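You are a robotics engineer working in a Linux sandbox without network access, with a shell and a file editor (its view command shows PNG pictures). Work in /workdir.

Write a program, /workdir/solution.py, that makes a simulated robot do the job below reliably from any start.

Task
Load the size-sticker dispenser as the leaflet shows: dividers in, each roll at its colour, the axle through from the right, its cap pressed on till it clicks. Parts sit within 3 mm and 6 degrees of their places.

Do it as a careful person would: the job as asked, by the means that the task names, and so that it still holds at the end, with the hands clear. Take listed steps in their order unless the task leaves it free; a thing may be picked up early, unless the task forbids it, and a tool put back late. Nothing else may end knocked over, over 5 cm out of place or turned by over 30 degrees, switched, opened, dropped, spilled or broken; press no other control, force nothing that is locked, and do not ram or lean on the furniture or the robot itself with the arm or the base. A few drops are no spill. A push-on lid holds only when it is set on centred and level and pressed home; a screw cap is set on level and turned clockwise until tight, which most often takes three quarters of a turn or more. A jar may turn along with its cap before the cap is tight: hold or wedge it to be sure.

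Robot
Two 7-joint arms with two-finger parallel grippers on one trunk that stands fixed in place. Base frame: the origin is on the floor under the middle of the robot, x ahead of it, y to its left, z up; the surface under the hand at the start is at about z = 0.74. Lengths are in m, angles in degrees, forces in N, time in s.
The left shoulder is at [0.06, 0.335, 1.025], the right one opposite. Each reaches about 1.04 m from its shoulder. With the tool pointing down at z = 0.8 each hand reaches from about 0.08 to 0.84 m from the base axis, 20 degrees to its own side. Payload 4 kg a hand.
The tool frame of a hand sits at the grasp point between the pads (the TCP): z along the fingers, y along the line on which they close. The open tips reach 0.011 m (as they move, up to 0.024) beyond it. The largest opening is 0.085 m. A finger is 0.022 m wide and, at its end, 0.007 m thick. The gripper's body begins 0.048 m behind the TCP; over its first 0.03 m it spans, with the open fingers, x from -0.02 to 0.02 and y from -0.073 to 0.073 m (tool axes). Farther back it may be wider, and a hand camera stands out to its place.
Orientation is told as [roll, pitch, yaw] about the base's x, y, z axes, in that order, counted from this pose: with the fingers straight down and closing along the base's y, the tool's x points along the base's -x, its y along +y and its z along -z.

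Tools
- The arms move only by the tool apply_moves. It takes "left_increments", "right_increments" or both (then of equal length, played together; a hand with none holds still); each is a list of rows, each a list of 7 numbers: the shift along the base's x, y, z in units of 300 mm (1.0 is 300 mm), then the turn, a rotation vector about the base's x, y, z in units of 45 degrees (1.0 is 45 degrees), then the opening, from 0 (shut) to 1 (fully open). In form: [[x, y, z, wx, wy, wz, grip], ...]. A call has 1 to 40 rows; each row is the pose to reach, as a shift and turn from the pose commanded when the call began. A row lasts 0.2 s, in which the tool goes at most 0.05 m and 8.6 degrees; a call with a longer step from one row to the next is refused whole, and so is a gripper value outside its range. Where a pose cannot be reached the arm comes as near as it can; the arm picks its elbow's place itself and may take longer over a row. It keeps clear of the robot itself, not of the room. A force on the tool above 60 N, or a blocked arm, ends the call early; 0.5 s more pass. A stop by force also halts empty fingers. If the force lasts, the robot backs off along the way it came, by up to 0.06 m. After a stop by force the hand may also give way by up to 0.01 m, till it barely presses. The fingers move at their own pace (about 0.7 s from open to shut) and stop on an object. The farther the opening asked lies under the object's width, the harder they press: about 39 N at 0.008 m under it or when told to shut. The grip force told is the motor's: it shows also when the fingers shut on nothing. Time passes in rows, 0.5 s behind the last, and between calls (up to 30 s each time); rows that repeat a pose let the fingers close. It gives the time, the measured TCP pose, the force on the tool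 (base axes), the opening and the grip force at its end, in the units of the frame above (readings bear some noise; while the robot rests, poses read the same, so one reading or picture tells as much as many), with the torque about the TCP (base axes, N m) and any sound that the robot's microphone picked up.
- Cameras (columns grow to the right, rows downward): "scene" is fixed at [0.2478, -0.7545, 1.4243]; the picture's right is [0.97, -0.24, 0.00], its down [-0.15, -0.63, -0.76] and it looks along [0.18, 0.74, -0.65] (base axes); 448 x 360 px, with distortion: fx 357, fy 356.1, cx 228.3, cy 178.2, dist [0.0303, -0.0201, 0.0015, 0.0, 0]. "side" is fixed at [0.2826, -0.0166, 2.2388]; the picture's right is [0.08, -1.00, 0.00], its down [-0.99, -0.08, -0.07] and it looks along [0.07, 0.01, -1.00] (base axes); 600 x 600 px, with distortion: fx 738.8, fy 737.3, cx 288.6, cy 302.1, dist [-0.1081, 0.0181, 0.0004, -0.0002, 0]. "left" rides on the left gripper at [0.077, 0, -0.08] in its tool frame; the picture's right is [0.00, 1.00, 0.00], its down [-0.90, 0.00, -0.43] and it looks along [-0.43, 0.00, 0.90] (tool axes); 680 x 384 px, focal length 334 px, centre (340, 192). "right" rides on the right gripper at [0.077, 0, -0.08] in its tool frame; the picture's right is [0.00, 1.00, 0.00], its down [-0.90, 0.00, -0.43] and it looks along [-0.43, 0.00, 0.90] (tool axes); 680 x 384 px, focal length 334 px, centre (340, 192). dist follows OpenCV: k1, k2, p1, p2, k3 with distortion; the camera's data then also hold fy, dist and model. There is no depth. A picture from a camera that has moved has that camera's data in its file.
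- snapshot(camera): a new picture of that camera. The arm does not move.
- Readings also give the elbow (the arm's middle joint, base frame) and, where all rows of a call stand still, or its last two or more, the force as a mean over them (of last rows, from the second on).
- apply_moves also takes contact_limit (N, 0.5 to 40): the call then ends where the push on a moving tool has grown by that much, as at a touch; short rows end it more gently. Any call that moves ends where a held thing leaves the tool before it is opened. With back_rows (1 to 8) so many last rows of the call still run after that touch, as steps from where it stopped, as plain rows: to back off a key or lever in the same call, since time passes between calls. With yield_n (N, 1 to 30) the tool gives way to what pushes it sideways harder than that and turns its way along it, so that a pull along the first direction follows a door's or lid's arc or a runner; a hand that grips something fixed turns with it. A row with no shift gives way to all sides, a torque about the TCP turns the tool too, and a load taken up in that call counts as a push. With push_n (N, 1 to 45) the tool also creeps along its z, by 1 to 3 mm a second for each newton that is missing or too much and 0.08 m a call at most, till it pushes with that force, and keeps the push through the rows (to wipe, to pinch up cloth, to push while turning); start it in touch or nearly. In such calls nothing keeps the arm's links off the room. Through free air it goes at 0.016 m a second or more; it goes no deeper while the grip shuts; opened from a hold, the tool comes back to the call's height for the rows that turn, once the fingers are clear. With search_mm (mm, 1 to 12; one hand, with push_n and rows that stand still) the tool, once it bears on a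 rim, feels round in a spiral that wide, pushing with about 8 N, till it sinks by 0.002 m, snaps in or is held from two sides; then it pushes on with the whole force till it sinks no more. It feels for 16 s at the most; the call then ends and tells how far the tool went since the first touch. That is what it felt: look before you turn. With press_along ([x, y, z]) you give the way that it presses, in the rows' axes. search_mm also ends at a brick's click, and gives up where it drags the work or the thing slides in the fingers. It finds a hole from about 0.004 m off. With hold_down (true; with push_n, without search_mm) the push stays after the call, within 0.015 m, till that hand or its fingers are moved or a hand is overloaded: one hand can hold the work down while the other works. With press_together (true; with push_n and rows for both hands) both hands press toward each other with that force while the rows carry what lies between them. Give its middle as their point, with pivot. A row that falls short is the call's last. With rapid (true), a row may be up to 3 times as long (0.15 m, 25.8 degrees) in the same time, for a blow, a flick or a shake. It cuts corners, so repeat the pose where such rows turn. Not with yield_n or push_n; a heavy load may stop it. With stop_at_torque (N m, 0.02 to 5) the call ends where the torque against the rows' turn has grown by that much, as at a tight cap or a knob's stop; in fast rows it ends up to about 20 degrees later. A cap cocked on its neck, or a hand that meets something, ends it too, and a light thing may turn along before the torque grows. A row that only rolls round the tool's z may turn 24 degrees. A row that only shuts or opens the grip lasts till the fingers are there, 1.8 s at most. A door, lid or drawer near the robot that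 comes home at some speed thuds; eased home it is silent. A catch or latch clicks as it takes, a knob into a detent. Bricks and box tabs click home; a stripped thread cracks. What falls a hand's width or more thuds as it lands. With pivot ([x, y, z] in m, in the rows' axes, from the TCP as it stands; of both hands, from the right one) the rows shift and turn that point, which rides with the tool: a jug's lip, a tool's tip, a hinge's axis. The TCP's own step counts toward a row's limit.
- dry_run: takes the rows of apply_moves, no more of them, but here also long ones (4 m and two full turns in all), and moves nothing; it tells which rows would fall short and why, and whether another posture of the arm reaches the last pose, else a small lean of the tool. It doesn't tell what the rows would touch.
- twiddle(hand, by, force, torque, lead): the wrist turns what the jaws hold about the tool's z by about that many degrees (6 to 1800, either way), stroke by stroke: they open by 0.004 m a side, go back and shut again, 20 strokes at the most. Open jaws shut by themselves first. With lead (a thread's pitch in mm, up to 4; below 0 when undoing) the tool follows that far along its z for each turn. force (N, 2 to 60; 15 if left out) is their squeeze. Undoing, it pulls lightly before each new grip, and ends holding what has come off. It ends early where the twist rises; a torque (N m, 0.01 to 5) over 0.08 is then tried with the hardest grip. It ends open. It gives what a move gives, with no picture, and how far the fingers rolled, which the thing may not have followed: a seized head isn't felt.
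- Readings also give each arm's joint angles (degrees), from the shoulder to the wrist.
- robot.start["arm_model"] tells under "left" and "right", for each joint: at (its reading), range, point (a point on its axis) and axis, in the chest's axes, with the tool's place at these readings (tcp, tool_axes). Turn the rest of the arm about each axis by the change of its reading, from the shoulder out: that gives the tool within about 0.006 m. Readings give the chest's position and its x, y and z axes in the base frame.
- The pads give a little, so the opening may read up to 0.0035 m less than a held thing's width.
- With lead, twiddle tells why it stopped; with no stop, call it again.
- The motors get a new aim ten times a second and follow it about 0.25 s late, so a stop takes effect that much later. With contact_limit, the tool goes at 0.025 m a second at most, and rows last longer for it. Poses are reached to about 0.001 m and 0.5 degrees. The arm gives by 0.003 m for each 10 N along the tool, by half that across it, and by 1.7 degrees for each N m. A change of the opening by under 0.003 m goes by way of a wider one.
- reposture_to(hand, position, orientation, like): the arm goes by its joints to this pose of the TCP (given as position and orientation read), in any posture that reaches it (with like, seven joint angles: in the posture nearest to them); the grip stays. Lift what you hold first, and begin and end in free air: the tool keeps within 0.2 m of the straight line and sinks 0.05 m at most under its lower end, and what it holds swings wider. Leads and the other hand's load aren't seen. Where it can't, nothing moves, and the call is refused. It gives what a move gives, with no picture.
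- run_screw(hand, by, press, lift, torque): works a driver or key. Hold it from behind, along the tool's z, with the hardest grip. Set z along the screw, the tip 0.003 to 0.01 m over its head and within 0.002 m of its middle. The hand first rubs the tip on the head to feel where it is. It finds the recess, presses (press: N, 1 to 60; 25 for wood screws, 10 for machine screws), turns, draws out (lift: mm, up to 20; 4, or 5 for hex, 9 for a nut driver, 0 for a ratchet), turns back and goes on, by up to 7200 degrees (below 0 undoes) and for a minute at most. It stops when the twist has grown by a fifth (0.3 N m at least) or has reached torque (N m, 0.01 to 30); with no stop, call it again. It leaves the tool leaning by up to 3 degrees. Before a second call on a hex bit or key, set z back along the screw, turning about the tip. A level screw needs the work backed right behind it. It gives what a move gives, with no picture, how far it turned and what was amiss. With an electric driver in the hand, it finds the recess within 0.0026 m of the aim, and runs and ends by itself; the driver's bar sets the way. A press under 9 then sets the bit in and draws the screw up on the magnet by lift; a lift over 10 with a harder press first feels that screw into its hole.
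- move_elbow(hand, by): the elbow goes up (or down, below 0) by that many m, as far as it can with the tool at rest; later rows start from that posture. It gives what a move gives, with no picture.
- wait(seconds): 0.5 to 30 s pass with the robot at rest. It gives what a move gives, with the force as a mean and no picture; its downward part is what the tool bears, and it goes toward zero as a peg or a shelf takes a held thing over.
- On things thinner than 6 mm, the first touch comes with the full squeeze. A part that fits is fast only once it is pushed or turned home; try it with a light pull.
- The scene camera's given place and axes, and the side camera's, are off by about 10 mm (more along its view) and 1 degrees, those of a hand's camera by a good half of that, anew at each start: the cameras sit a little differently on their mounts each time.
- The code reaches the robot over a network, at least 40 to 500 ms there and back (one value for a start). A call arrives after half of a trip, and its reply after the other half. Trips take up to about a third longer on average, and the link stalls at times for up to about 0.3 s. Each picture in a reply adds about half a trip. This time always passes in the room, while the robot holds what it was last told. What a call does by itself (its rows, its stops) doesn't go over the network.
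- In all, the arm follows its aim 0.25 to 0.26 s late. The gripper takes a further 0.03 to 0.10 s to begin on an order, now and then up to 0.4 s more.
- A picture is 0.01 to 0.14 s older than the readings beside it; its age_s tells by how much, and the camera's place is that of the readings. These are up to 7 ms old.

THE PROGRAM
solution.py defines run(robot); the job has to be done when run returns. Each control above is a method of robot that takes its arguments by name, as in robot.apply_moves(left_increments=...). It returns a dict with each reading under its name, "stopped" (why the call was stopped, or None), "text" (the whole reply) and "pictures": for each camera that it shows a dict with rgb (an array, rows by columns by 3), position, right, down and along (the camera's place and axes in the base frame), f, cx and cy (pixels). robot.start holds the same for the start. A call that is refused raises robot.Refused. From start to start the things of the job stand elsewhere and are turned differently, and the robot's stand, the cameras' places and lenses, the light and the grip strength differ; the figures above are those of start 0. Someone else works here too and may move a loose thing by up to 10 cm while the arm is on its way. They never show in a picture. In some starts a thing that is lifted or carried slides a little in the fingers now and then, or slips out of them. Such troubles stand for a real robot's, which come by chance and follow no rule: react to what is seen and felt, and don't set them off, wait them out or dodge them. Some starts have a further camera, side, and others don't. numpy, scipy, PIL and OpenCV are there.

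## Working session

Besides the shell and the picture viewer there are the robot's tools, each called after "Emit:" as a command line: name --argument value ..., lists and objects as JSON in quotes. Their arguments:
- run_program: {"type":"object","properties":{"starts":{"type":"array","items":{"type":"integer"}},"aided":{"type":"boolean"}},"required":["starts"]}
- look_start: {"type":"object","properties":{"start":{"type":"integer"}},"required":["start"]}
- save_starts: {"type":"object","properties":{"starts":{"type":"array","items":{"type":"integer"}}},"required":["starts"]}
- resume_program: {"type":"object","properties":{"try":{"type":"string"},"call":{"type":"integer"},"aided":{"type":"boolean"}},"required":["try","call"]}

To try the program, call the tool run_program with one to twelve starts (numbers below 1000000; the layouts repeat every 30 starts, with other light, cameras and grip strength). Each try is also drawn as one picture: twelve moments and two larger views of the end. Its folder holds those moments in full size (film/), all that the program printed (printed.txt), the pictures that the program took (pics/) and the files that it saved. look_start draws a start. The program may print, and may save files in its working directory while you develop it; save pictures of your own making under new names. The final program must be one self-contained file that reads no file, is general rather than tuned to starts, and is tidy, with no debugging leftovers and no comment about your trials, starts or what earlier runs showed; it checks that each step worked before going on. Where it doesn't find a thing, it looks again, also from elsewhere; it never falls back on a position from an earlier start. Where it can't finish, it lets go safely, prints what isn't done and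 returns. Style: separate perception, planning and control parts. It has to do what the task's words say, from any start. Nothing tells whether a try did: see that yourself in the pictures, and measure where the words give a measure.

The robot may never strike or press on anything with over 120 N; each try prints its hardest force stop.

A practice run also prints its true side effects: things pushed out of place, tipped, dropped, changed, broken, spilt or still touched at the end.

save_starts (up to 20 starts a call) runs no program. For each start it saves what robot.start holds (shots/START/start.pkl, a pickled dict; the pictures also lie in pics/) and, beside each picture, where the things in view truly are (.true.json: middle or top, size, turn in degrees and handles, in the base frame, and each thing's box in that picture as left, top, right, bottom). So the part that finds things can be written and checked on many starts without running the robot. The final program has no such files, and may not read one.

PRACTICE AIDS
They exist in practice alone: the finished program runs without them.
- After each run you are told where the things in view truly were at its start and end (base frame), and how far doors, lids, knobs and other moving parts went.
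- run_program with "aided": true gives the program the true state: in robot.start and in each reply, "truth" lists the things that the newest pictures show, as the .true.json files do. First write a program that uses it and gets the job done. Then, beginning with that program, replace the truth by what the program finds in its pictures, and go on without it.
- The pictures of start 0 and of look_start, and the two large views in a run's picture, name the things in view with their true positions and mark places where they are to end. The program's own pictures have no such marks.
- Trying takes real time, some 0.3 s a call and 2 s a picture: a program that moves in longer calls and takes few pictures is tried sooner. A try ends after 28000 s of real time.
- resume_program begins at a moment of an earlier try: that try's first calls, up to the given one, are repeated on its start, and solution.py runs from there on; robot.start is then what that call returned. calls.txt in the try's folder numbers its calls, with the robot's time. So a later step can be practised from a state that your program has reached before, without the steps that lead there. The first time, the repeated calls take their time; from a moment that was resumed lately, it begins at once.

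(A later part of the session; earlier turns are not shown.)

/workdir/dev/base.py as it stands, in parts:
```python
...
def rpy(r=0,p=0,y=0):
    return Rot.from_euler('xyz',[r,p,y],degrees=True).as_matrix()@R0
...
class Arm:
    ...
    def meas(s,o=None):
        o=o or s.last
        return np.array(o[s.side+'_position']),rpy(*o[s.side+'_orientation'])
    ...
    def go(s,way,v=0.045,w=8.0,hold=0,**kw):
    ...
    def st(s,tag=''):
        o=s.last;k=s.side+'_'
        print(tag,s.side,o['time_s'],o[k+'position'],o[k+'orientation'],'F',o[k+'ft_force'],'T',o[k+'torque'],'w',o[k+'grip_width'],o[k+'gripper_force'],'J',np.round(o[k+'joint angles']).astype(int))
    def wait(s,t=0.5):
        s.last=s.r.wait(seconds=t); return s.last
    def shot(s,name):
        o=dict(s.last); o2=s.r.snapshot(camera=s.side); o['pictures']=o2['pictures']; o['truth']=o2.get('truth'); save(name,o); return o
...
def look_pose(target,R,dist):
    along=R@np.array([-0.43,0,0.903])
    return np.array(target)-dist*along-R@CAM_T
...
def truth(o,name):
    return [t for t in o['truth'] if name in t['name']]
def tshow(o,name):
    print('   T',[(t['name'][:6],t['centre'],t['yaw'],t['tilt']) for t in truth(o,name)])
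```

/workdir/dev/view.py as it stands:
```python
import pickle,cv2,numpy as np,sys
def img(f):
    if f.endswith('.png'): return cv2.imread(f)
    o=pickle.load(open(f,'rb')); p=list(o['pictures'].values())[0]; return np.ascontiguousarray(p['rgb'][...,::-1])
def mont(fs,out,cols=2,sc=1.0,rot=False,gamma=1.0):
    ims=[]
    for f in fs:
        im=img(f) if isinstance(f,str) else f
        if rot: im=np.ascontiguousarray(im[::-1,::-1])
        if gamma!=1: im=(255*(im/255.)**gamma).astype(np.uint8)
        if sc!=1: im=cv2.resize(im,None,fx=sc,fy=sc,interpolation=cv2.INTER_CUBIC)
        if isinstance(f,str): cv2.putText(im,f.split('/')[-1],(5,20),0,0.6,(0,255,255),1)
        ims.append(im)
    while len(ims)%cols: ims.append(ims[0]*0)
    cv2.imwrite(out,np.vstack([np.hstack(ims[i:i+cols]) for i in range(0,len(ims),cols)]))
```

```bash
cd /workdir; cat > dev/aided1.py <<'EOF'
def run(robot):
    R=Arm(robot,'right'); L=Arm(robot,'left'); A={'right':R,'left':L}
    park={'left':[0.33,0.47,1.05],'right':[0.33,-0.55,1.05]}
    Y180=rpy(0,0,180)
    def tr(a,name): return truth(a.last,name)
    T0=robot.start['truth']
    B=np.array([t for t in T0 if 'orange' in t['name']][0]['centre'])-[0.1,0.2,0.028]
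    D=B+[0.05,0,0]
    L.go([(park['left'],Y180)]); R.go([([B[0],B[1],1.05],Y180)]); R.shot('survey')
    cur=[R]
    def reach(a,p): return np.hypot(p[0]-0.06,p[1]-(0.335 if a is L else -0.335))
    def use(ps):
        a=min((R,L),key=lambda a:max(reach(a,p) for p in ps)-(0.05 if a is cur[0] else 0))
        if a is not cur[0]:
            cur[0].go([(cur[0].p*[1,1,0]+[0,0,0.98],),(park[cur[0].side],)]); cur[0]=a
        return a
    for k in range(5):
        src=B+[-0.06,0.2+0.04*k,0]; dst=D+[0,-0.064+0.032*k,0]
        a=use([src,dst])
        a.go([(src+[0,0,0.17],Y180,0.25)]); a.shot('d%d_0'%k)
        c=min(tr(a,'divider'),key=lambda t:np.linalg.norm(np.array(t['centre'])-src)); src[:2]=c['centre'][:2]
        a.go([(src+[0,0,0.078],)],v=0.03); a.go([(None,None,0)],hold=2); a.st('grip'); off=a.meas()[0]-src
        a.go([(src+[0,0,0.175],),(dst+off+[0,0,0.097],),(dst+off+[0,0,0.034],)],v=0.04); a.shot('d%d_1'%k); tshow(a.last,'divider')
        a.go([(dst+off+[0,0,0.005],)],v=0.005,contact_limit=5); a.st('down'); print('  height',a.meas()[0]-off-dst)
        a.go([(None,None,0.2)],hold=1); a.go([(dst+[0,0,0.17],)],v=0.04); tshow(a.last,'divider')
    for k,col in enumerate(['red','yellow','green','blue','purple','orange']):
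        src=np.array([t for t in T0 if col+' sticker' in t['name']][0]['centre']); dst=D+[0,0.08-0.032*k,0.038]
        a=use([src,dst]); Y=rpy(0,0,-90 if a is R else 90)
        a.go([(a.p*[1,1,0]+[0,0,0.93],),(src+[0,0,0.15],Y,0.9)]); a.shot('r%d_0'%k)
        c=tr(a,col+' sticker'); 
        if c: src=np.array(c[0]['centre'])
        a.go([(src+[0,0,0.011],)],v=0.03); a.go([(None,None,0.0)],hold=2); a.st('grip '+col); off=a.meas()[0]-src
        a.go([(src+[0,0,0.125],),(dst+off+[0,0,0.105],),(dst+off+[0,0,0.082],)],v=0.04); a.shot('r%d_1'%k); tshow(a.last,col+' st')
        a.go([(dst+off+[0,0,-0.003],)],v=0.005,contact_limit=5); a.st('down'); print('  height',a.meas()[0]-off-dst); a.shot('r%d_2'%k)
        a.go([(None,None,0.76)],hold=1); a.go([(dst+[0,0,0.13],)],v=0.04); tshow(a.last,col+' st')
    tshow(a.last,'divider')
    use([[0.06,-0.5]]); Y=rpy(0,0,-90)
    src=B+[-0.061,-0.255-0.105,0.018]
    R.go([(R.p*[1,1,0]+[0,0,0.93],),(src+[0,0,0.15],Y,0.6)]); R.shot('x0'); tshow(R.last,'axle')
    c=tr(R,'axle')[0]['centre']; src=np.array(c)+[0,-0.105,0]
    R.go([(src+[0,-0.002,0.011],)],v=0.03); R.shot('x1'); R.go([(None,None,0.0)],hold=2); R.st('grip axle'); off=R.meas()[0]-src
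    R.go([(src+off+[0,0,0.03],)],v=0.015); R.wait(1); R.st('lifted'); R.shot('x2'); tshow(R.last,'axle')
    H=D+[0,-0.098,0.038]; off=off+[0,-0.22,0]
    R.go([(H+off+[0,-0.02,0.04],),(H+off+[0,-0.006,0],)],v=0.03); R.shot('x3'); tshow(R.last,'axle')
    L.go([(H+[-0.05,0.0,0.2],rpy(0,0,90)),(look_pose(H,rpy(0,-30,0),0.2),rpy(0,-30,0))]); L.shot('x4'); L.st()
    R.go([(H+off+[0,0.02,0],)],v=0.005,contact_limit=4); R.st('in1'); print(R.meas()[0]-off-H); L.shot('x5')
    L.go([(D+[0,0.15,0.2],rpy(0,0,90))])
EOF
cat dev/base.py dev/aided1.py > solution.py
```

```text
(no output)
```

Emit:
run_program --starts '[5]' --aided true

```text
start 5: the program crashed; ended at 207 s after 124 calls; force stops 0; side effects: st axle is still touched; picture: runs/006_start5/film.png
truly, at the start (base frame, m): red sticker roll middle [0.54, 0.11, 0.777], turned 0.0 degrees; yellow sticker roll middle [0.54, -0.5, 0.777], turned 0.0 degrees; green sticker roll middle [0.54, -0.36, 0.777], turned 0.0 degrees; blue sticker roll middle [0.54, 0.18, 0.777], turned 0.0 degrees; purple sticker roll middle [0.54, -0.43, 0.777], turned 0.0 degrees; orange sticker roll middle [0.54, 0.04, 0.777], turned 0.0 degrees; divider middle [0.38, 0.2, 0.788], turned -90.0 degrees; divider middle [0.38, 0.16, 0.788], turned -90.0 degrees; divider middle [0.38, 0.12, 0.788], turned -90.0 degrees; divider middle [0.38, 0.08, 0.788], turned -90.0 degrees; divider middle [0.38, 0.04, 0.788], turned -90.0 degrees; axle middle [0.379, -0.415, 0.767], turned -180.0 degrees; end cap middle [0.341, -0.1, 0.76], turned 0.0 degrees; sticker dispenser middle [0.481, -0.16, 0.779], turned -90.0 degrees; sticker kit board middle [0.44, -0.16, 0.755], turned -90.0 degrees; dispenser leaflet middle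 [0.76, -0.086, 0.873], turned -86.0 degrees
truly, at the end (base frame, m): red sticker roll middle [0.49, -0.078, 0.788], turned 180.0 degrees; yellow sticker roll middle [0.488, -0.098, 0.843], turned 78.0 degrees; green sticker roll middle [0.31, -0.201, 0.761], turned -128.0 degrees; blue sticker roll middle [0.651, -0.223, 0.768], turned -176.0 degrees; purple sticker roll middle [0.49, -0.24, 0.788], turned -180.0 degrees; orange sticker roll middle [0.489, -0.308, 0.761], turned -119.0 degrees; divider middle [0.489, -0.111, 0.811], turned -90.0 degrees; divider middle [0.496, -0.129, 0.804], turned -90.0 degrees; divider middle [0.491, -0.16, 0.796], turned -90.0 degrees; divider middle [0.496, -0.191, 0.804], turned -90.0 degrees; divider middle [0.49, -0.224, 0.796], turned -90.0 degrees; axle middle [0.489, -0.381, 0.786], turned 177.0 degrees; end cap middle [0.341, -0.1, 0.76], turned 0.0 degrees; sticker dispenser middle [0.481, -0.16, 0.779], turned -90.0 degrees; sticker kit board middle [0.44, -0.16, 0.755], turned -90.0 degrees; dispenser leaflet middle [0.76, -0.086, 0.873], turned -86.0 degrees
0.2]))
down right 170.0 [0.4901, -0.2094, 0.8838] [-0.2, 0.0, -90.2] F [0.4, -0.4, 1.7] T [0.03, 0.06, 0.03] w 0.0558 27.7 J [ 16  29   1 100  -1  51  75]
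  height [-0.0011  0.0001  0.0857]
   T [('purple', [0.49, -0.24, 0.788], 180.0, 90)]
grip orange right 180.1 [0.5418, 0.0407, 0.7869] [0.1, -0.2, -89.8] F [-0.2, 0.3, 1.1] T [0.0, -0.01, 0.0] w 0.056 27.6 J [37 55  0 68  1 57 52]
   T [('orange', [0.494, -0.237, 0.869], 92.0, 101)]
   STOP stopped in row 3 (right hand): the force on the tool changed by as much as was asked; the commanded pose now lies on the row's line, as far along as the tool got (array([ 3. ,  1.1, 75.6]), array([-0.2, -0.1,  0.2]))
down right 185.7 [0.4948, -0.2382, 0.8695] [0.1, -0.2, -89.8] F [0.4, 0.4, 0.7] T [0.02, 0.03, 0.0] w 0.056 28.3 J [ 12  30   0 102   0  48  78]
  height [0.003  0.0011 0.0726]
   T [('orange', [0.489, -0.308, 0.761], -119.0, 0)]
   T [('divide', [0.489, -0.111, 0.811], -90.0, 24), ('divide', [0.496, -0.129, 0.804], -90.0, 16), ('divide', [0.491, -0.16, 0.796], -90.0, 0), ('divide', [0.496, -0.191, 0.804], -90.0, 14), ('divide', [0.49, -0.224, 0.796], -90.0, 0)]
   T [('axle', [0.379, -0.415, 0.767], -180.0, 90)]
grip axle right 195.9 [0.379, -0.5224, 0.7784] [0.0, 0.1, -90.2] F [2.9, -0.2, 0.0] T [-0.05, -0.02, -0.08] w 0.0215 27.9 J [-28  34   4 120  -6  26 127]
lifted right 198.9 [0.3783, -0.5227, 0.8089] [0.0, 0.0, -90.1] F [-0.2, 0.4, -0.7] T [-0.07, -0.03, 0.01] w 0.0215 27.2 J [-28  30   5 119  -5  31 126]
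   T [('axle', [0.379, -0.415, 0.796], 177.0, 91)]
   T [('axle', [0.489, -0.381, 0.786], 177.0, 91)]
   SHORT (array([ 2. , 17.3, 71.4]), array([  41.11,  -41.56, -153.8 ]))
Traceback (most recent call last):
  File "solution.py", line 115, in run
    L.go([(H+[-0.05,0.0,0.2],rpy(0,0,90)),(look_pose(H,rpy(0,-30,0),0.2),rpy(0,-30,0))]); L.shot('x4'); L.st()
    ~~~~^^^^^^^^^^^^^^^^^^^^^^^^^^^^^^^^^^^^^^^^^^^^^^^^^^^^^^^^^^^^^^^^^^^^^^^^^^^^^^^^
  File "solution.py", line 42, in go
    o=s.r.apply_moves(**{s.side+'_increments':s.enc(ch)},**kw)
Refused: the rows must be a list of 1 to 40 entries
```

```bash
cd /workdir; sed -e 's/stopped in row \([0-9]*\).*tool got/row \1/' runs/006_start5/printed.txt | head -n 60 | cut -c1-250; python3 -c "
import sys; sys.path.insert(0,'dev')
from view import *
d='runs/006_start5/'
mont([d+n+'.pkl' for n in ('d1_1','d4_1','r0_0','r0_1','r0_2','r1_1','x1','x3')],'tmp/a.png',2,1.2,False,0.8)
"
```

```text
grip right 19.4 [0.3796, 0.0404, 0.827] [0.1, 0.1, 179.9] F [-0.9, 0.0, 0.4] T [0.03, 0.0, 0.02] w 0.0038 24.4 J [ 53  38   6  95  -5  46 -45]
   T [('divide', [0.38, 0.2, 0.788], -90.0, 0), ('divide', [0.38, 0.16, 0.788], -90.0, 0), ('divide', [0.38, 0.12, 0.788], -90.0, 0), ('divide', [0.38, 0.08, 0.788], -90.0, 0), ('divide', [0.49, -0.223, 0.823], -90.0, 0)]
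   STOP row 6 (array([0.5, 0.1, 2.9]), array([-0.1, -0.1, -0.1]))
down right 25.4 [0.4901, -0.2235, 0.8349] [0.1, 0.1, 179.9] F [0.3, -0.2, 0.8] T [0.01, -0.01, -0.01] w 0.0038 24.8 J [ 20  33  10 105  -8  43  -7]
  height [0.0005 0.0001 0.0079]
   T [('divide', [0.38, 0.2, 0.788], -90.0, 0), ('divide', [0.38, 0.16, 0.788], -90.0, 0), ('divide', [0.38, 0.12, 0.788], -90.0, 0), ('divide', [0.38, 0.08, 0.788], -90.0, 0), ('divide', [0.49, -0.224, 0.796], -90.0, 0)]
grip right 35.6 [0.3805, 0.0793, 0.8268] [-0.2, -0.2, -179.7] F [1.2, 1.0, 0.0] T [0.04, 0.03, 0.0] w 0.0036 24.8 J [ 55  42   5  89  -5  50 -48]
   T [('divide', [0.38, 0.2, 0.788], -90.0, 0), ('divide', [0.38, 0.16, 0.788], -90.0, 0), ('divide', [0.38, 0.12, 0.788], -90.0, 0), ('divide', [0.49, -0.194, 0.824], -90.0, 0), ('divide', [0.49, -0.224, 0.796], -90.0, 0)]
   STOP row 3 (array([-0.1, -1. , 24. ]), array([0.1, 0.2, 0.3]))
down right 41.0 [0.4904, -0.1937, 0.8558] [-0.1, -0.2, -179.7] F [-0.4, -0.1, 0.9] T [-0.03, 0.03, 0.02] w 0.0036 25.0 J [ 23  32   9 102  -6  47 -11]
  height [-0.0001 -0.001   0.029 ]
   T [('divide', [0.38, 0.2, 0.788], -90.0, 0), ('divide', [0.38, 0.16, 0.788], -90.0, 0), ('divide', [0.38, 0.12, 0.788], -90.0, 0), ('divide', [0.496, -0.193, 0.804], -90.0, 14), ('divide', [0.49, -0.224, 0.796], -90.0, 0)]
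grip right 49.9 [0.3795, 0.1201, 0.8267] [0.1, 0.2, 179.7] F [0.7, 0.3, 0.4] T [0.01, -0.01, 0.02] w 0.004 24.7 J [ 58  45   5  81  -4  54 -51]
   T [('divide', [0.38, 0.2, 0.788], -90.0, 0), ('divide', [0.38, 0.16, 0.788], -90.0, 0), ('divide', [0.49, -0.16, 0.821], -90.0, 0), ('divide', [0.496, -0.193, 0.804], -90.0, 14), ('divide', [0.49, -0.224, 0.796], -90.0, 0)]
   STOP row 6 (array([0.2, 0.5, 2.7]), array([-0.1, -0.2, -0.2]))
down right 55.7 [0.4897, -0.1594, 0.8344] [0.1, 0.2, 179.8] F [0.1, -0.9, -0.4] T [-0.03, 0.0, 0.01] w 0.004 24.7 J [ 27  35   8 101  -6  44 -16]
  height [0.0002 0.0005 0.0077]
   T [('divide', [0.38, 0.2, 0.788], -90.0, 0), ('divide', [0.38, 0.16, 0.788], -90.0, 0), ('divide', [0.49, -0.16, 0.796], -90.0, 0), ('divide', [0.496, -0.193, 0.804], -90.0, 14), ('divide', [0.49, -0.224, 0.796], -90.0, 0)]
grip right 64.2 [0.3792, 0.1598, 0.826] [0.0, -0.3, -179.8] F [-0.1, -0.1, 0.3] T [0.01, 0.01, -0.01] w 0.004 24.6 J [ 59  49   5  73  -4  58 -53]
   T [('divide', [0.38, 0.2, 0.788], -90.0, 0), ('divide', [0.49, -0.13, 0.82], -90.0, 0), ('divide', [0.49, -0.16, 0.796], -90.0, 0), ('divide', [0.496, -0.193, 0.804], -90.0, 14), ('divide', [0.49, -0.224, 0.796], -90.0, 0)]
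   STOP row 3 (array([-0.3, -1.2, 24. ]), array([-0. ,  0.3,  0.2]))
down right 69.2 [0.4889, -0.1294, 0.855] [0.0, -0.3, -179.8] F [-0.7, -0.4, -0.7] T [0.0, 0.02, 0.02] w 0.004 24.0 J [ 29  34   7  97  -5  49 -20]
  height [-0.0003 -0.0012  0.029 ]
   T [('divide', [0.38, 0.2, 0.788], -90.0, 0), ('divide', [0.495, -0.128, 0.804], -90.0, 16), ('divide', [0.49, -0.16, 0.796], -90.0, 0), ('divide', [0.496, -0.193, 0.804], -90.0, 14), ('divide', [0.49, -0.224, 0.796], -90.0, 0)]
grip right 79.1 [0.3783, 0.2011, 0.8286] [0.2, 0.1, 179.8] F [-0.8, -2.7, -0.3] T [-0.11, 0.06, 0.06] w 0.0041 24.3 J [ 61  53   5  63  -4  64 -56]
   T [('divide', [0.49, -0.092, 0.825], -90.0, 0), ('divide', [0.495, -0.128, 0.804], -90.0, 16), ('divide', [0.49, -0.16, 0.796], -90.0, 0), ('divide', [0.496, -0.193, 0.804], -90.0, 14), ('divide', [0.49, -0.224, 0.796], -90.0, 0)]
   STOP row 3 (array([-1. ,  2.2, 23.6]), array([-0. , -0.2, -0.3]))
down right 84.2 [0.4873, -0.0927, 0.8572] [0.0, 0.2, 179.7] F [-0.8, 0.6, 1.0] T [-0.01, 0.01, -0.02] w 0.0041 24.9 J [ 33  36   7  94  -5  50 -25]
  height [-0.001   0.0022  0.0286]
   T [('divide', [0.489, -0.111, 0.811], -90.0, 23), ('divide', [0.495, -0.129, 0.804], -90.0, 16), ('divide', [0.49, -0.16, 0.796], -90.0, 0), ('divide', [0.496, -0.193, 0.804], -90.0, 14), ('divide', [0.49, -0.224, 0.796], -90.0, 0)]
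grip red left 99.9 [0.5403, 0.1096, 0.7881] [0.0, 0.0, 90.3] F [1.0, -0.1, -0.5] T [-0.01, 0.0, 0.01] w 0.0557 27.5 J [ 14  48 -18  88  18  47  51]
   T [('red st', [0.488, -0.082, 0.87], 1.0, 90)]
   STOP row 17 (array([ 0.9, -1.2,  4.7]), array([0. , 0. , 0.3]))
down left 107.3 [0.4912, -0.0816, 0.7998] [0.0, 0.0, 90.3] F [-1.5, -0.2, -0.3] T [-0.02, 0.0, -0.02] w 0.0557 27.8 J [ 35  54 -18  70  17  58  35]
  height [ 0.0009 -0.0012  0.0017]
   T [('red st', [0.49, -0.081, 0.788], -180.0, 90)]
grip yellow right 122.2 [0.5404, -0.5009, 0.7892] [0.0, 0.0, -90.1] F [-0.7, 0.0, -1.3] T [0.01, 0.01, 0.0] w 0.0559 27.1 J [-17  44   4  92  -4  44 113]
   T [('yellow', [0.489, -0.112, 0.87], 8.0, 90)]
   STOP row 4 (array([-1.4,  3.1, 77. ]), array([ 0.7, -0.3,  0.1]))
down right 127.6 [0.489, -0.1098, 0.8732] [0.3, 0.7, -89.9] F [-0.3, 2.8, 1.8] T [0.11, 0.04, 0.02] w 0.0559 28.3 J [27 33  0 95 -1 51 64]
  height [-0.0014  0.0031  0.074 ]
   T [('yellow', [0.489, -0.107, 0.839], 90.0, 115)]
grip green right 137.0 [0.5402, -0.3608, 0.7871] [-0.1, -0.3, -89.9] F [0.0, -0.9, -0.4] T [0.02, -0.02, 0.04] w 0.056 27.8 J [-2 42  3 98 -3 40 96]
   T [('green ', [0.489, -0.143, 0.874], 60.0, 92)]
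   STOP row 2 (array([-0.3,  0.5, 89.2]), array([ 0.2, -0.2,  0.3]))
down right 141.3 [0.4899, -0.1443, 0.8833] [0.2, 0.2, -89.7] F [0.1, 0.2, 0.2] T [0.0, 0.0, 0.0] w 0.056 27.8 J [23 31  0 96  0 52 68]
  height [-0.0003  0.0005  0.0862]
   T [('green ', [0.491, -0.164, 0.847], 93.0, 165)]
grip blue right 151.3 [0.541, 0.179, 0.7886] [-0.2, -0.4, -90.5] F [-0.2, 0.7, 0.2] T [-0.02, -0.01, 0.02] w 0.056 27.6 J [47 70  1 33  0 78 43]
   SHORT (array([ 1.7, -5.2, 10.8]), array([-0. , -0.4, -0.6]))
   T [('blue s', [0.493, -0.182, 0.881], 67.0, 95)]
   STOP row 2 (array([ 1.8, -6.5, 93.1]), array([-0.2,  0.1, -0.1]))
down right 156.9 [0.4928, -0.1835, 0.8887] [0.3, -0.2, -90.7] F [-0.8, -0.5, 0.9] T [0.02, 0.02, -0.03] w 0.056 27.6 J [19 30  1 98  0 52 71]
  height [ 0.0018 -0.0065  0.0901]
   T [('blue s', [0.651, -0.223, 0.768], -176.0, 90)]
grip purple right 165.8 [0.5412, -0.4315, 0.7881] [-0.1, 0.0, -90.2] F [-0.1, 0.3, 0.1] T [-0.04, 0.0, -0.01] w 0.0558 27.6 J [-11  43   2  96  -2  41 104]
   T [('purple', [0.49, -0.207, 0.873], 21.0, 90)]
   STOP row 2 (array([-1.1,  0.1, 88.7]), array([ 0. ,  0.2, -0.2]))
down right 170.0 [0.4901, -0.2094, 0.8838] [-0.2, 0.0, -90.2] F [0.4, -0.4, 1.7] T [0.03, 0.06, 0.03] w 0.0558 27.7 J [ 16  29   1 100  -1  51  75]
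  height [-0.0011  0.0001  0.0857]
```

View /workdir/tmp/a.png

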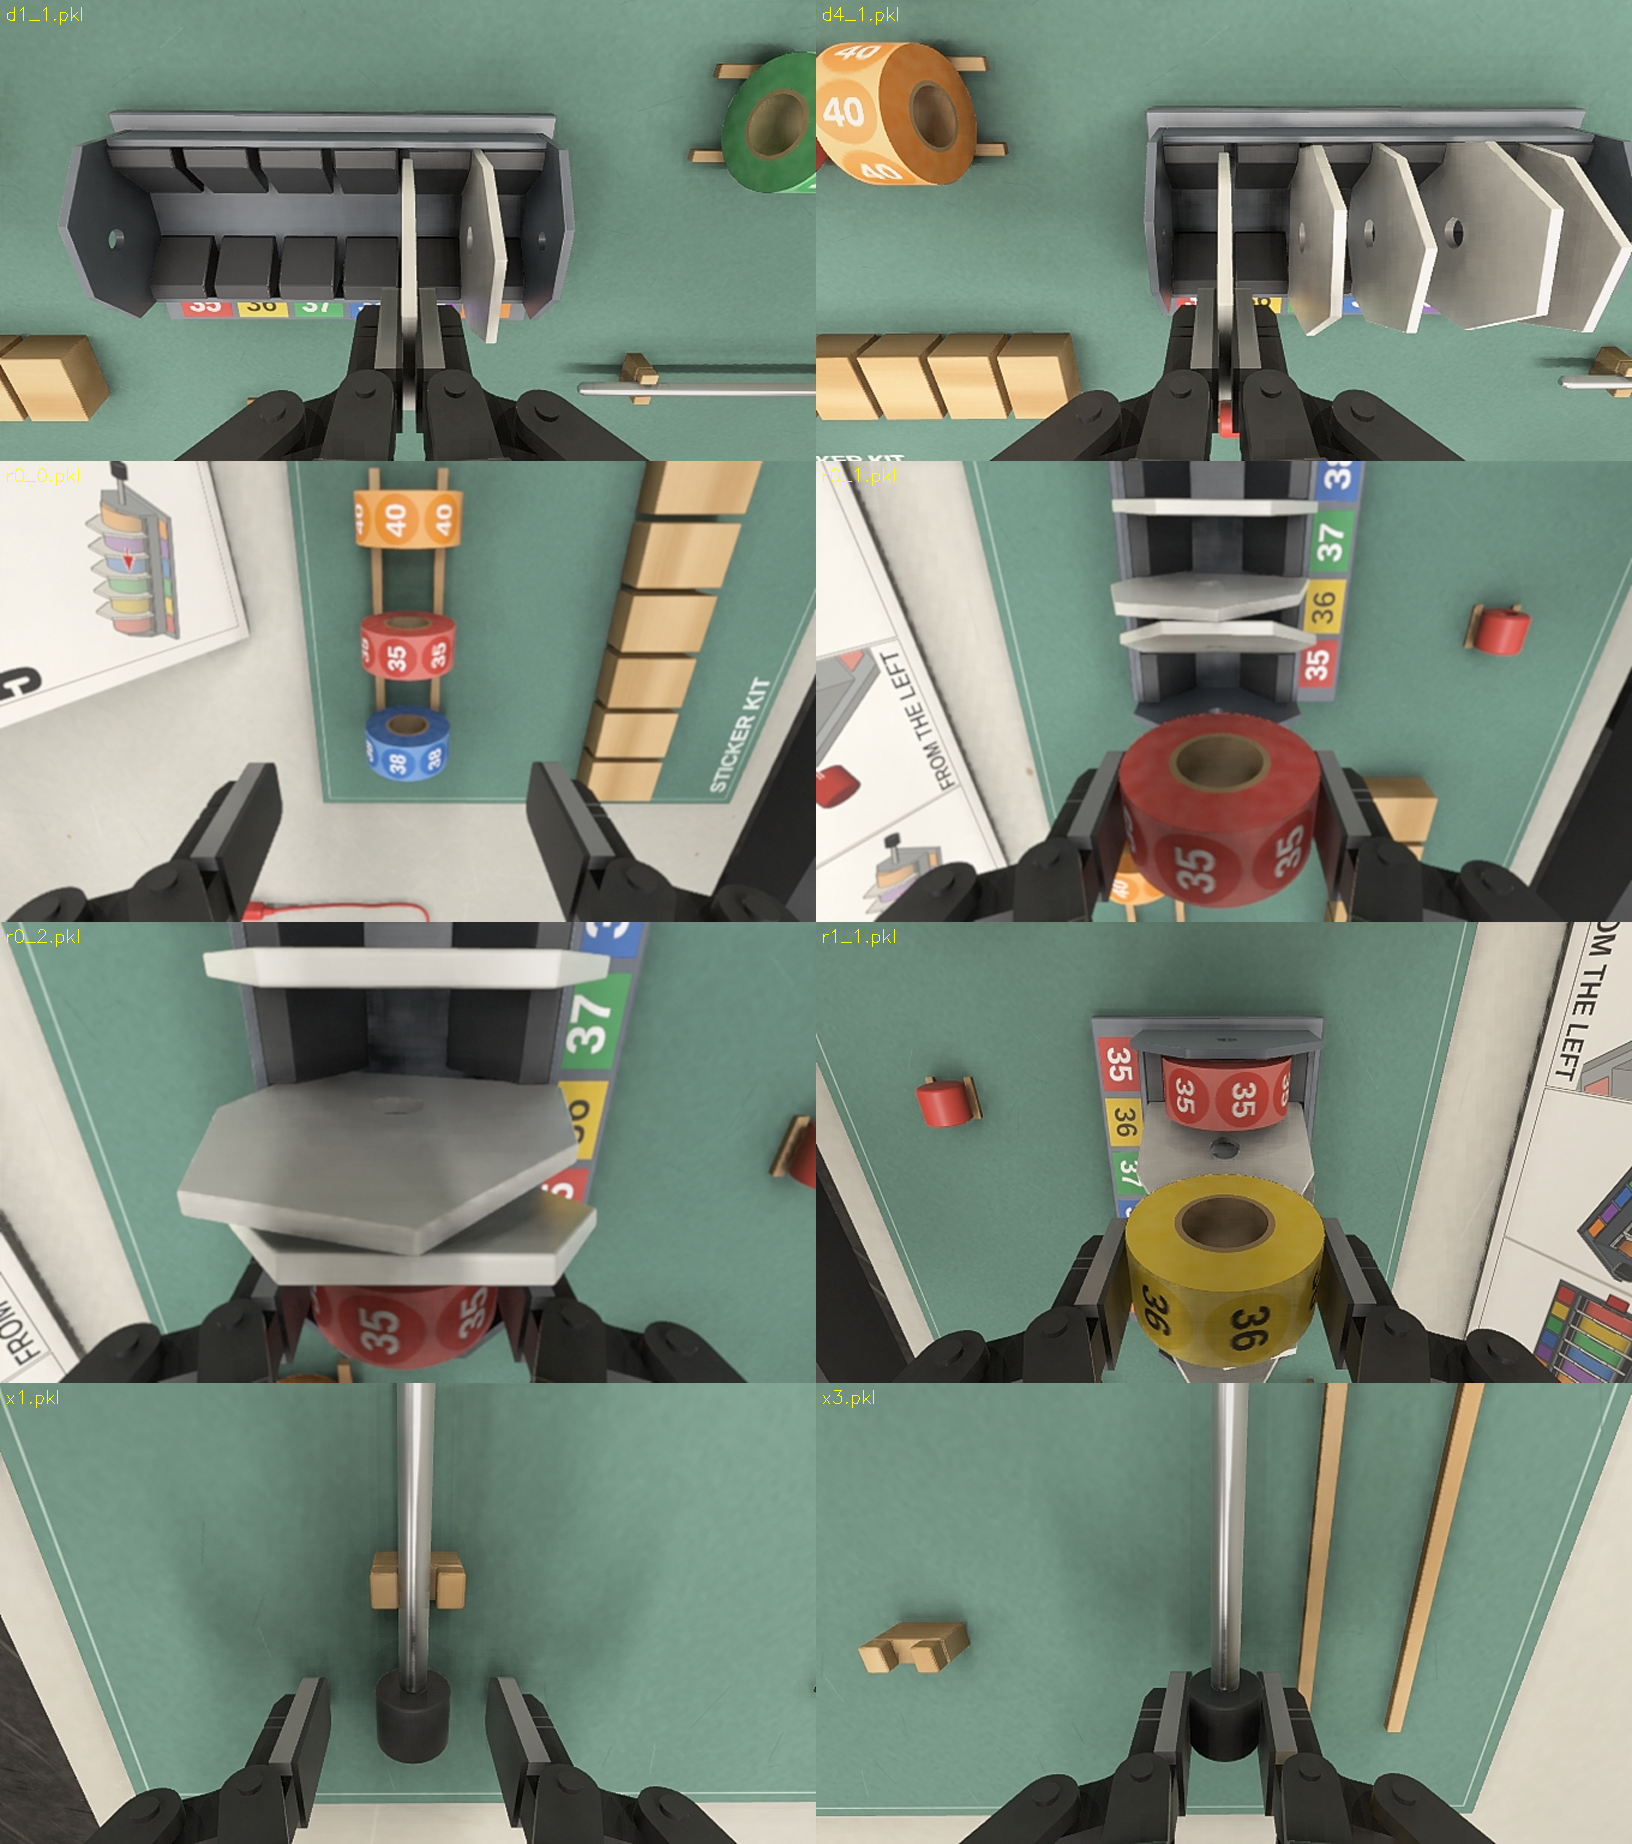

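```bash
cd /workdir; cat > dev/ctl.py <<'EOF'
import numpy as np, pickle, cv2, time
from scipy.spatial.transform import Rotation as Rot
np.set_printoptions(precision=4,suppress=True,linewidth=200)
R0=np.diag([-1.,1.,-1.])
def rpy(r=0,p=0,y=0):
    return Rot.from_euler('xyz',[r,p,y],degrees=True).as_matrix()@R0
def rv(v): return Rot.from_rotvec(np.radians(v)).as_matrix()
def rvec(R): return np.degrees(Rot.from_matrix(R).as_rotvec())
def att(yaw,tilt=(0,0,0)): return rv(tilt)@rpy(0,0,yaw)
def yaw_of(R):
    z=R[:,2]; ax=np.cross([0,0,-1],z); n=np.linalg.norm(ax)
    tilt=ax/n*np.degrees(np.arctan2(n,-z[2])) if n>1e-9 else np.zeros(3)
    y=rv(-tilt)@R[:,1]
    return np.degrees(np.arctan2(-y[0],y[1])),tilt
class Arm:
    def __init__(s,robot,side):
        s.r=robot; s.side=side; s.last=robot.start; s.p,s.R=s.meas(); s.g=min(1,robot.start[side+'_grip_width']/0.085); s.var=1.0
        if s.last[side+'_gripper_force']>5: s.g=0
        s.log=[]
    def meas(s,o=None):
        o=o or s.last
        return np.array(o[s.side+'_position']),rpy(*o[s.side+'_orientation'])
    def wound(s,R):
        y,t=yaw_of(R); j=s.last[s.side+'_joint angles'][6]
        g=180+(j if s.side=='right' else -j)
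        return y+360*np.round((g-y)/360),t
    def rows(s,way,v=0.045,w=8.0):
        rows=[];p,g=s.p,s.g; y,t=s.wound(s.R)
        for wp in way:
            p1=np.array(wp[0],float) if wp[0] is not None else p
            if len(wp)>1 and wp[1] is not None:
                y1,t1=yaw_of(wp[1]); y1%=360
            else: y1,t1=y,t
            g1=wp[2] if len(wp)>2 and wp[2] is not None else g
            vv=wp[3] if len(wp)>3 else v
            dt=np.linalg.norm(t1-t)
            ww=22 if dt<0.5 and np.linalg.norm(t)<0.5 and np.linalg.norm(p1-p)<1e-4 else w
            n=max(1,int(np.ceil(max(np.linalg.norm(p1-p)/vv,(abs(y1-y)+dt)/ww))))
            for i in range(1,n+1):
                f=i/n; rows.append((p+(p1-p)*f,att(y+(y1-y)*f,t+(t1-t)*f),g1))
            p,y,t,g=p1,y1,t1,g1
        return rows
    def enc(s,rows):
        return [list(map(float,[*((p-s.p)/0.3),*(rvec(R@s.R.T)/45),g])) for p,R,g in rows]
    def go(s,way,v=0.045,w=8.0,hold=0,**kw):
        rows=s.rows(way,v,w); rows+= [rows[-1]]*hold
        while rows:
            n=40
            for i,r in enumerate(rows[:40]):
                if np.linalg.norm(rvec(r[1]@s.R.T))>165: n=i;break
            ch,rows=rows[:n],rows[n:]
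            p0=s.p
            o=s.r.apply_moves(**{s.side+'_increments':s.enc(ch)},**kw)
            s.last=o; s.p,s.R,s.g=ch[-1]
            pm,Rm=s.meas()
            ex=[l for l in o['text'].split('\n') if not l.startswith(('left','right','chest','time','stopped in row'))]
            if ex: print('   EXTRA',ex)
            e=s.err()
            if o['stopped'] or 'push_n' in kw or 'yield_n' in kw:
                print('   STOP',(o['stopped'] or '')[:18],(o['stopped'] or '')[30:70] if 'as was asked' not in (o['stopped'] or '') else '')
                d=s.p-p0
                if 'contact_limit' in kw and np.linalg.norm(d)>1e-4 and len(way)==1:
                    d/=np.linalg.norm(d); s.p=p0+d*((pm-p0)@d); s.var+=0.1
                else: s.p=pm; s.var=1
                break
            if np.linalg.norm(e[0])>5 or np.linalg.norm(e[1])>1.5: print('   SHORT',e); s.p,s.R=pm,Rm; s.var=1
            else:
                s.log.append((o['time_s'],np.linalg.norm(s.p-p0),*e[0]))
                if np.linalg.norm(s.p-p0)>0.02:
                    k=s.var/(s.var+1); s.p=s.p+k*(pm-s.p); s.var*=1-k
        return o
    def err(s):
        p,R=s.meas()
        return np.round((p-s.p)*1000,1),np.round(rvec(R@s.R.T),2)
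    def st(s,tag=''):
        o=s.last;k=s.side+'_'
        print(tag,s.side[0],o['time_s'],o[k+'position'],o[k+'orientation'],'F',o[k+'ft_force'],'T',o[k+'torque'],'w',o[k+'grip_width'],o[k+'gripper_force'])
    def wait(s,t=0.5):
        s.last=s.r.wait(seconds=t); return s.last
    def shot(s,name):
        o=dict(s.last); o2=s.r.snapshot(camera=s.side); o['pictures']=o2['pictures']; o['truth']=o2.get('truth'); save(name,o); return o
CAM_T=np.array([0.077,0,-0.08])
def look_pose(target,R,dist):
    along=R@np.array([-0.43,0,0.903])
    return np.array(target)-dist*along-R@CAM_T
def save(name,o):
    pickle.dump(o,open(name+'.pkl','wb'))
def truth(o,name):
    return [t for t in o['truth'] if name in t['name']]
def tshow(o,name):
    print('   T',[(t['name'][:3],t['centre'],t['yaw'],t['tilt']) for t in truth(o,name)])
def tnear(o,name,p):
    t=min(truth(o,name),key=lambda t:np.linalg.norm(np.array(t['centre'])-p)); return np.array(t['centre']),t['yaw'],t['tilt']
EOF
cat > dev/aided2.py <<'EOF'
def run(robot):
    R=Arm(robot,'right'); L=Arm(robot,'left')
    park={'left':[0.33,0.47,1.05],'right':[0.33,-0.55,1.05]}
    Y180=att(180)
    T0=robot.start['truth']
    B=np.array([t for t in T0 if 'orange' in t['name']][0]['centre'])-[0.1,0.2,0.028]
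    D=B+[0.05,0,0]
    L.go([(park['left'],Y180)]); R.go([(None,Y180)])
    cur=[R]
    def reach(a,p): return np.hypot(p[0]-0.06,p[1]-(0.335 if a is L else -0.335))
    def use(ps):
        a=min((R,L),key=lambda a:max(reach(a,p) for p in ps)-(0.05 if a is cur[0] else 0))
        if a is not cur[0]:
            cur[0].go([(cur[0].p*[1,1,0]+[0,0,0.98],),(park[cur[0].side],)]); cur[0]=a
        return a
    OFF=[(0,0.002,0),(0.002,0,0),(0,-0.0015,0),(-0.003,0.0015,0),(0,0,0)]
    for k in range(5):
        src=B+[-0.06,0.2+0.04*k,0]; dst=D+[0,-0.064+0.032*k,0]
        a=use([src,dst])
        a.go([(src+[0,0,0.17],Y180,0.25),(src+[0,0,0.078],)]); a.go([(None,None,0)]); a.st('grip'); off=a.meas()[0]-src; off[1]=0
        a.go([(src+[0,0,0.175],),(dst+off+[0,0,0.097],),(dst+off+[0,0,0.032],)]); e=a.meas()[0]-dst-off; print('  hover',e*1000,tnear(a.last,'divider',dst+[0,0,0.07]))
        c=-0.7*e*[1,1,0]+OFF[k]
        a.go([(a.p+c,)]); 
        a.go([(a.p+[0,0,-0.027],)],v=0.005,contact_limit=4); e=a.meas()[0]-off-dst; print('  height',e*1000); a.st('down')
        if e[2]>0.011:
            o=a.go([(None,)],hold=1,push_n=10,search_mm=4); e=a.meas()[0]-off-dst; print('  height',e*1000); a.st('search'); print(tnear(a.last,'divider',dst+[0,0,0.047]))
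        if e[2]>0.011: return
        a.go([(None,None,0.2),(dst+[0,0,0.17],)],v=0.04); print(tnear(a.last,'divider',dst+[0,0,0.047]))
    tshow(a.last,'divider')
    OFF=[(0,0.002,0),(0,-0.002,0),(0,0,0),(0,0.003,0),(0.002,0,0),(0,0,0)]
    for k,col in enumerate(['red','yellow','green','blue','purple','orange']):
        src=np.array([t for t in T0 if col+' sticker' in t['name']][0]['centre']); dst=D+[0,0.08-0.032*k,0.038]
        a=use([src,dst]); Y=att(270 if a is R else 90)
        a.go([(a.p*[1,1,0]+[0,0,0.93],),(src+[0,0,0.1],Y,0.9),(src+[0,0,0.011],)])
        a.go([(None,None,0.0)]); a.st('grip '+col); off=a.meas()[0]-src; off[0]=0
        a.go([(src+[0,0,0.125],),(dst+off+[0,0,0.105],),(dst+off+[0,0,0.080],)]); e=a.meas()[0]-dst-off; print('  hover',e*1000); tshow(a.last,col+' st')
        a.go([(a.p-0.7*e*[1,1,0]+OFF[k],)]); 
        a.go([(a.p+[0,0,-0.083],)],v=0.005,contact_limit=4); e=a.meas()[0]-off-dst; print('  height',e*1000); a.st('down')
        if e[2]>0.004:
            tshow(a.last,col+' st'); tshow(a.last,'divider'); a.shot('stuck%d'%k)
            o=a.go([(None,)],hold=1,push_n=10,search_mm=4); e=a.meas()[0]-off-dst; print('  height',e*1000); a.st('search'); tshow(a.last,col+' st')
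        if e[2]>0.004: return
        a.go([(None,None,0.76),(dst+[0,0,0.13],)],v=0.04); tshow(a.last,col+' st')
    tshow(a.last,'divider')
    a.go([(D+[0,0,0.2],Y180)]); a.shot('loaded')
    pickle.dump((R.log,L.log),open('log.pkl','wb'))
EOF
cat dev/ctl.py dev/aided2.py > solution.py
```

```text
(no output)
```

Emit:
run_program --starts '[5]' --aided true

```text
start 5: the program ran to its end; ended at 57 s after 23 calls; force stops 0; side effects: st divider2 is still touched; picture: runs/007_start5/film.png
truly, at the start (base frame, m): red sticker roll middle [0.54, 0.11, 0.777], turned 0.0 degrees; yellow sticker roll middle [0.54, -0.5, 0.777], turned 0.0 degrees; green sticker roll middle [0.54, -0.36, 0.777], turned 0.0 degrees; blue sticker roll middle [0.54, 0.18, 0.777], turned 0.0 degrees; purple sticker roll middle [0.54, -0.43, 0.777], turned 0.0 degrees; orange sticker roll middle [0.54, 0.04, 0.777], turned 0.0 degrees; divider middle [0.38, 0.2, 0.788], turned -90.0 degrees; divider middle [0.38, 0.16, 0.788], turned -90.0 degrees; divider middle [0.38, 0.12, 0.788], turned -90.0 degrees; divider middle [0.38, 0.08, 0.788], turned -90.0 degrees; divider middle [0.38, 0.04, 0.788], turned -90.0 degrees; axle middle [0.379, -0.415, 0.767], turned -180.0 degrees; end cap middle [0.341, -0.1, 0.76], turned 0.0 degrees; sticker dispenser middle [0.481, -0.16, 0.779], turned -90.0 degrees; sticker kit board middle [0.44, -0.16, 0.755], turned -90.0 degrees; dispenser leaflet middle [0.76, -0.086, 0.873], turned -86.0 degrees
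truly, at the end (base frame, m): red sticker roll middle [0.54, 0.11, 0.777], turned 0.0 degrees; yellow sticker roll middle [0.54, -0.5, 0.777], turned 0.0 degrees; green sticker roll middle [0.54, -0.36, 0.777], turned 0.0 degrees; blue sticker roll middle [0.54, 0.18, 0.777], turned 0.0 degrees; purple sticker roll middle [0.54, -0.43, 0.777], turned 0.0 degrees; orange sticker roll middle [0.54, 0.04, 0.777], turned 0.0 degrees; divider middle [0.38, 0.2, 0.788], turned -90.0 degrees; divider middle [0.38, 0.16, 0.788], turned -90.0 degrees; divider middle [0.49, -0.159, 0.809], turned -90.0 degrees; divider middle [0.491, -0.192, 0.796], turned -90.0 degrees; divider middle [0.49, -0.224, 0.796], turned -90.0 degrees; axle middle [0.379, -0.415, 0.767], turned -180.0 degrees; end cap middle [0.341, -0.1, 0.76], turned 0.0 degrees; sticker dispenser middle [0.481, -0.16, 0.779], turned -90.0 degrees; sticker kit board middle [0.44, -0.16, 0.755], turned -90.0 degrees; dispenser leaflet middle [0.76, -0.086, 0.873], turned -86.0 degrees
grip r 13.7 [0.3791, 0.0391, 0.8262] [-0.3, 0.2, 179.9] F [0.2, 2.4, -0.6] T [0.09, 0.01, 0.03] w 0.004 24.7
  hover [ 0.6 -0.7 29.5] (array([ 0.49 , -0.225,  0.817]), -90.0, 0)
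   STOP stopped in row 2 ( 
  height [ 0.9  2.6 29.2]
down r 19.3 [0.49, -0.2214, 0.8554] [-0.1, 0.2, 179.9] F [-0.2, 0.1, 1.1] T [-0.02, 0.03, 0.0] w 0.004 24.5
   EXTRA ['the right tool went since the first touch: [-0.0005, -0.0018, -0.021]']
   STOP stopped in row 2 (  it sank and bears again, or is held fro
  height [0.2 0.8 8.1]
search r 24.6 [0.4893, -0.2232, 0.8343] [0.6, 0.5, -180.0] F [0.0, 0.3, 0.4] T [-0.03, 0.02, -0.02] w 0.004 24.5
(array([ 0.49 , -0.224,  0.796]), -90.0, 1)
(array([ 0.49 , -0.224,  0.796]), -90.0, 0)
grip r 30.6 [0.3811, 0.08, 0.8245] [0.4, 0.5, -179.9] F [-0.3, 1.0, 0.2] T [0.07, -0.05, -0.02] w 0.0041 24.7
  hover [-0.2  0.3 31.4] (array([ 0.49 , -0.192,  0.819]), -90.0, 0)
   STOP stopped in row 6 ( 
  height [1.1 0.1 8.7]
down r 37.0 [0.4922, -0.1919, 0.8332] [0.2, 0.1, -180.0] F [-2.6, 1.4, 1.6] T [0.09, 0.06, 0.01] w 0.0041 25.1
(array([ 0.491, -0.192,  0.796]), -90.0, 0)
grip r 42.9 [0.3793, 0.1205, 0.8264] [0.5, 0.5, 180.0] F [0.3, 0.0, 0.7] T [0.0, 0.0, 0.01] w 0.0039 24.1
  hover [ 0.  -1.8 32.1] (array([ 0.49 , -0.162,  0.82 ]), -90.0, 0)
   STOP stopped in row 3 ( 
  height [-1.1 -1.1 29.1]
down r 48.4 [0.4882, -0.1611, 0.8555] [0.5, 0.5, 180.0] F [0.2, 0.5, 0.0] T [-0.01, 0.04, 0.0] w 0.0039 24.3
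   EXTRA ['the right tool went since the first touch: [0.0058, 0.0036, -0.0081]']
   STOP stopped in row 2 (  it sank and bears again, or is held fro
  height [ 4.7  2.6 20.8]
search r 56.5 [0.494, -0.1574, 0.8472] [1.6, -4.1, 180.0] F [-0.4, 0.1, 0.7] T [-0.03, 0.06, -0.01] w 0.0039 24.2
(array([ 0.49 , -0.159,  0.809]), -90.0, 9)
```

```bash
cd /workdir; cat runs/007_start5/printed.txt | cut -c1-330
```

```text
grip r 13.7 [0.3791, 0.0391, 0.8262] [-0.3, 0.2, 179.9] F [0.2, 2.4, -0.6] T [0.09, 0.01, 0.03] w 0.004 24.7
  hover [ 0.6 -0.7 29.5] (array([ 0.49 , -0.225,  0.817]), -90.0, 0)
   STOP stopped in row 2 ( 
  height [ 0.9  2.6 29.2]
down r 19.3 [0.49, -0.2214, 0.8554] [-0.1, 0.2, 179.9] F [-0.2, 0.1, 1.1] T [-0.02, 0.03, 0.0] w 0.004 24.5
   EXTRA ['the right tool went since the first touch: [-0.0005, -0.0018, -0.021]']
   STOP stopped in row 2 (  it sank and bears again, or is held fro
  height [0.2 0.8 8.1]
search r 24.6 [0.4893, -0.2232, 0.8343] [0.6, 0.5, -180.0] F [0.0, 0.3, 0.4] T [-0.03, 0.02, -0.02] w 0.004 24.5
(array([ 0.49 , -0.224,  0.796]), -90.0, 1)
(array([ 0.49 , -0.224,  0.796]), -90.0, 0)
grip r 30.6 [0.3811, 0.08, 0.8245] [0.4, 0.5, -179.9] F [-0.3, 1.0, 0.2] T [0.07, -0.05, -0.02] w 0.0041 24.7
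  hover [-0.2  0.3 31.4] (array([ 0.49 , -0.192,  0.819]), -90.0, 0)
   STOP stopped in row 6 ( 
  height [1.1 0.1 8.7]
down r 37.0 [0.4922, -0.1919, 0.8332] [0.2, 0.1, -180.0] F [-2.6, 1.4, 1.6] T [0.09, 0.06, 0.01] w 0.0041 25.1
(array([ 0.491, -0.192,  0.796]), -90.0, 0)
grip r 42.9 [0.3793, 0.1205, 0.8264] [0.5, 0.5, 180.0] F [0.3, 0.0, 0.7] T [0.0, 0.0, 0.01] w 0.0039 24.1
  hover [ 0.  -1.8 32.1] (array([ 0.49 , -0.162,  0.82 ]), -90.0, 0)
   STOP stopped in row 3 ( 
  height [-1.1 -1.1 29.1]
down r 48.4 [0.4882, -0.1611, 0.8555] [0.5, 0.5, 180.0] F [0.2, 0.5, 0.0] T [-0.01, 0.04, 0.0] w 0.0039 24.3
   EXTRA ['the right tool went since the first touch: [0.0058, 0.0036, -0.0081]']
   STOP stopped in row 2 (  it sank and bears again, or is held fro
  height [ 4.7  2.6 20.8]
search r 56.5 [0.494, -0.1574, 0.8472] [1.6, -4.1, 180.0] F [-0.4, 0.1, 0.7] T [-0.03, 0.06, -0.01] w 0.0039 24.2
(array([ 0.49 , -0.159,  0.809]), -90.0, 9)
```

```bash
cd /workdir; cat > dev/noise.py <<'EOF'
def run(robot):
    R=Arm(robot,'right'); L=Arm(robot,'left')
    L.go([([0.33,0.47,1.05],)]); R.go([([0.45,-0.16,0.98],att(180))]); R.var=0
    out={}
    def rec(tag,n,f):
        E=[]
        for i in range(n): f(i); R.var=0; E.append(R.err()[0])
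        out[tag]=np.array(E); print(tag,'mean',np.mean(E,0),'std',np.std(E,0)); print(np.array(E).T)
    rec('still',6,lambda i:R.go([(None,)]))
    rec('z1',20,lambda i:R.go([(R.p+[0,0,-0.001],)]))
    rec('z4 guarded',16,lambda i:R.go([(R.p+[0,0,0.004*(-1)**i],)],v=0.004,contact_limit=4))
    rec('z0.2',12,lambda i:R.go([(R.p+[0,0,-0.0002],)]))
    rec('z3 slow',10,lambda i:R.go([(R.p+[0,0,0.003*(-1)**i],)],v=0.0004))
    rec('z40',12,lambda i:R.go([(R.p+[0,0,0.04*(-1)**i],)]))
    save('noise',out)
EOF
cat dev/ctl.py dev/noise.py > solution.py
```

```text
(no output)
```

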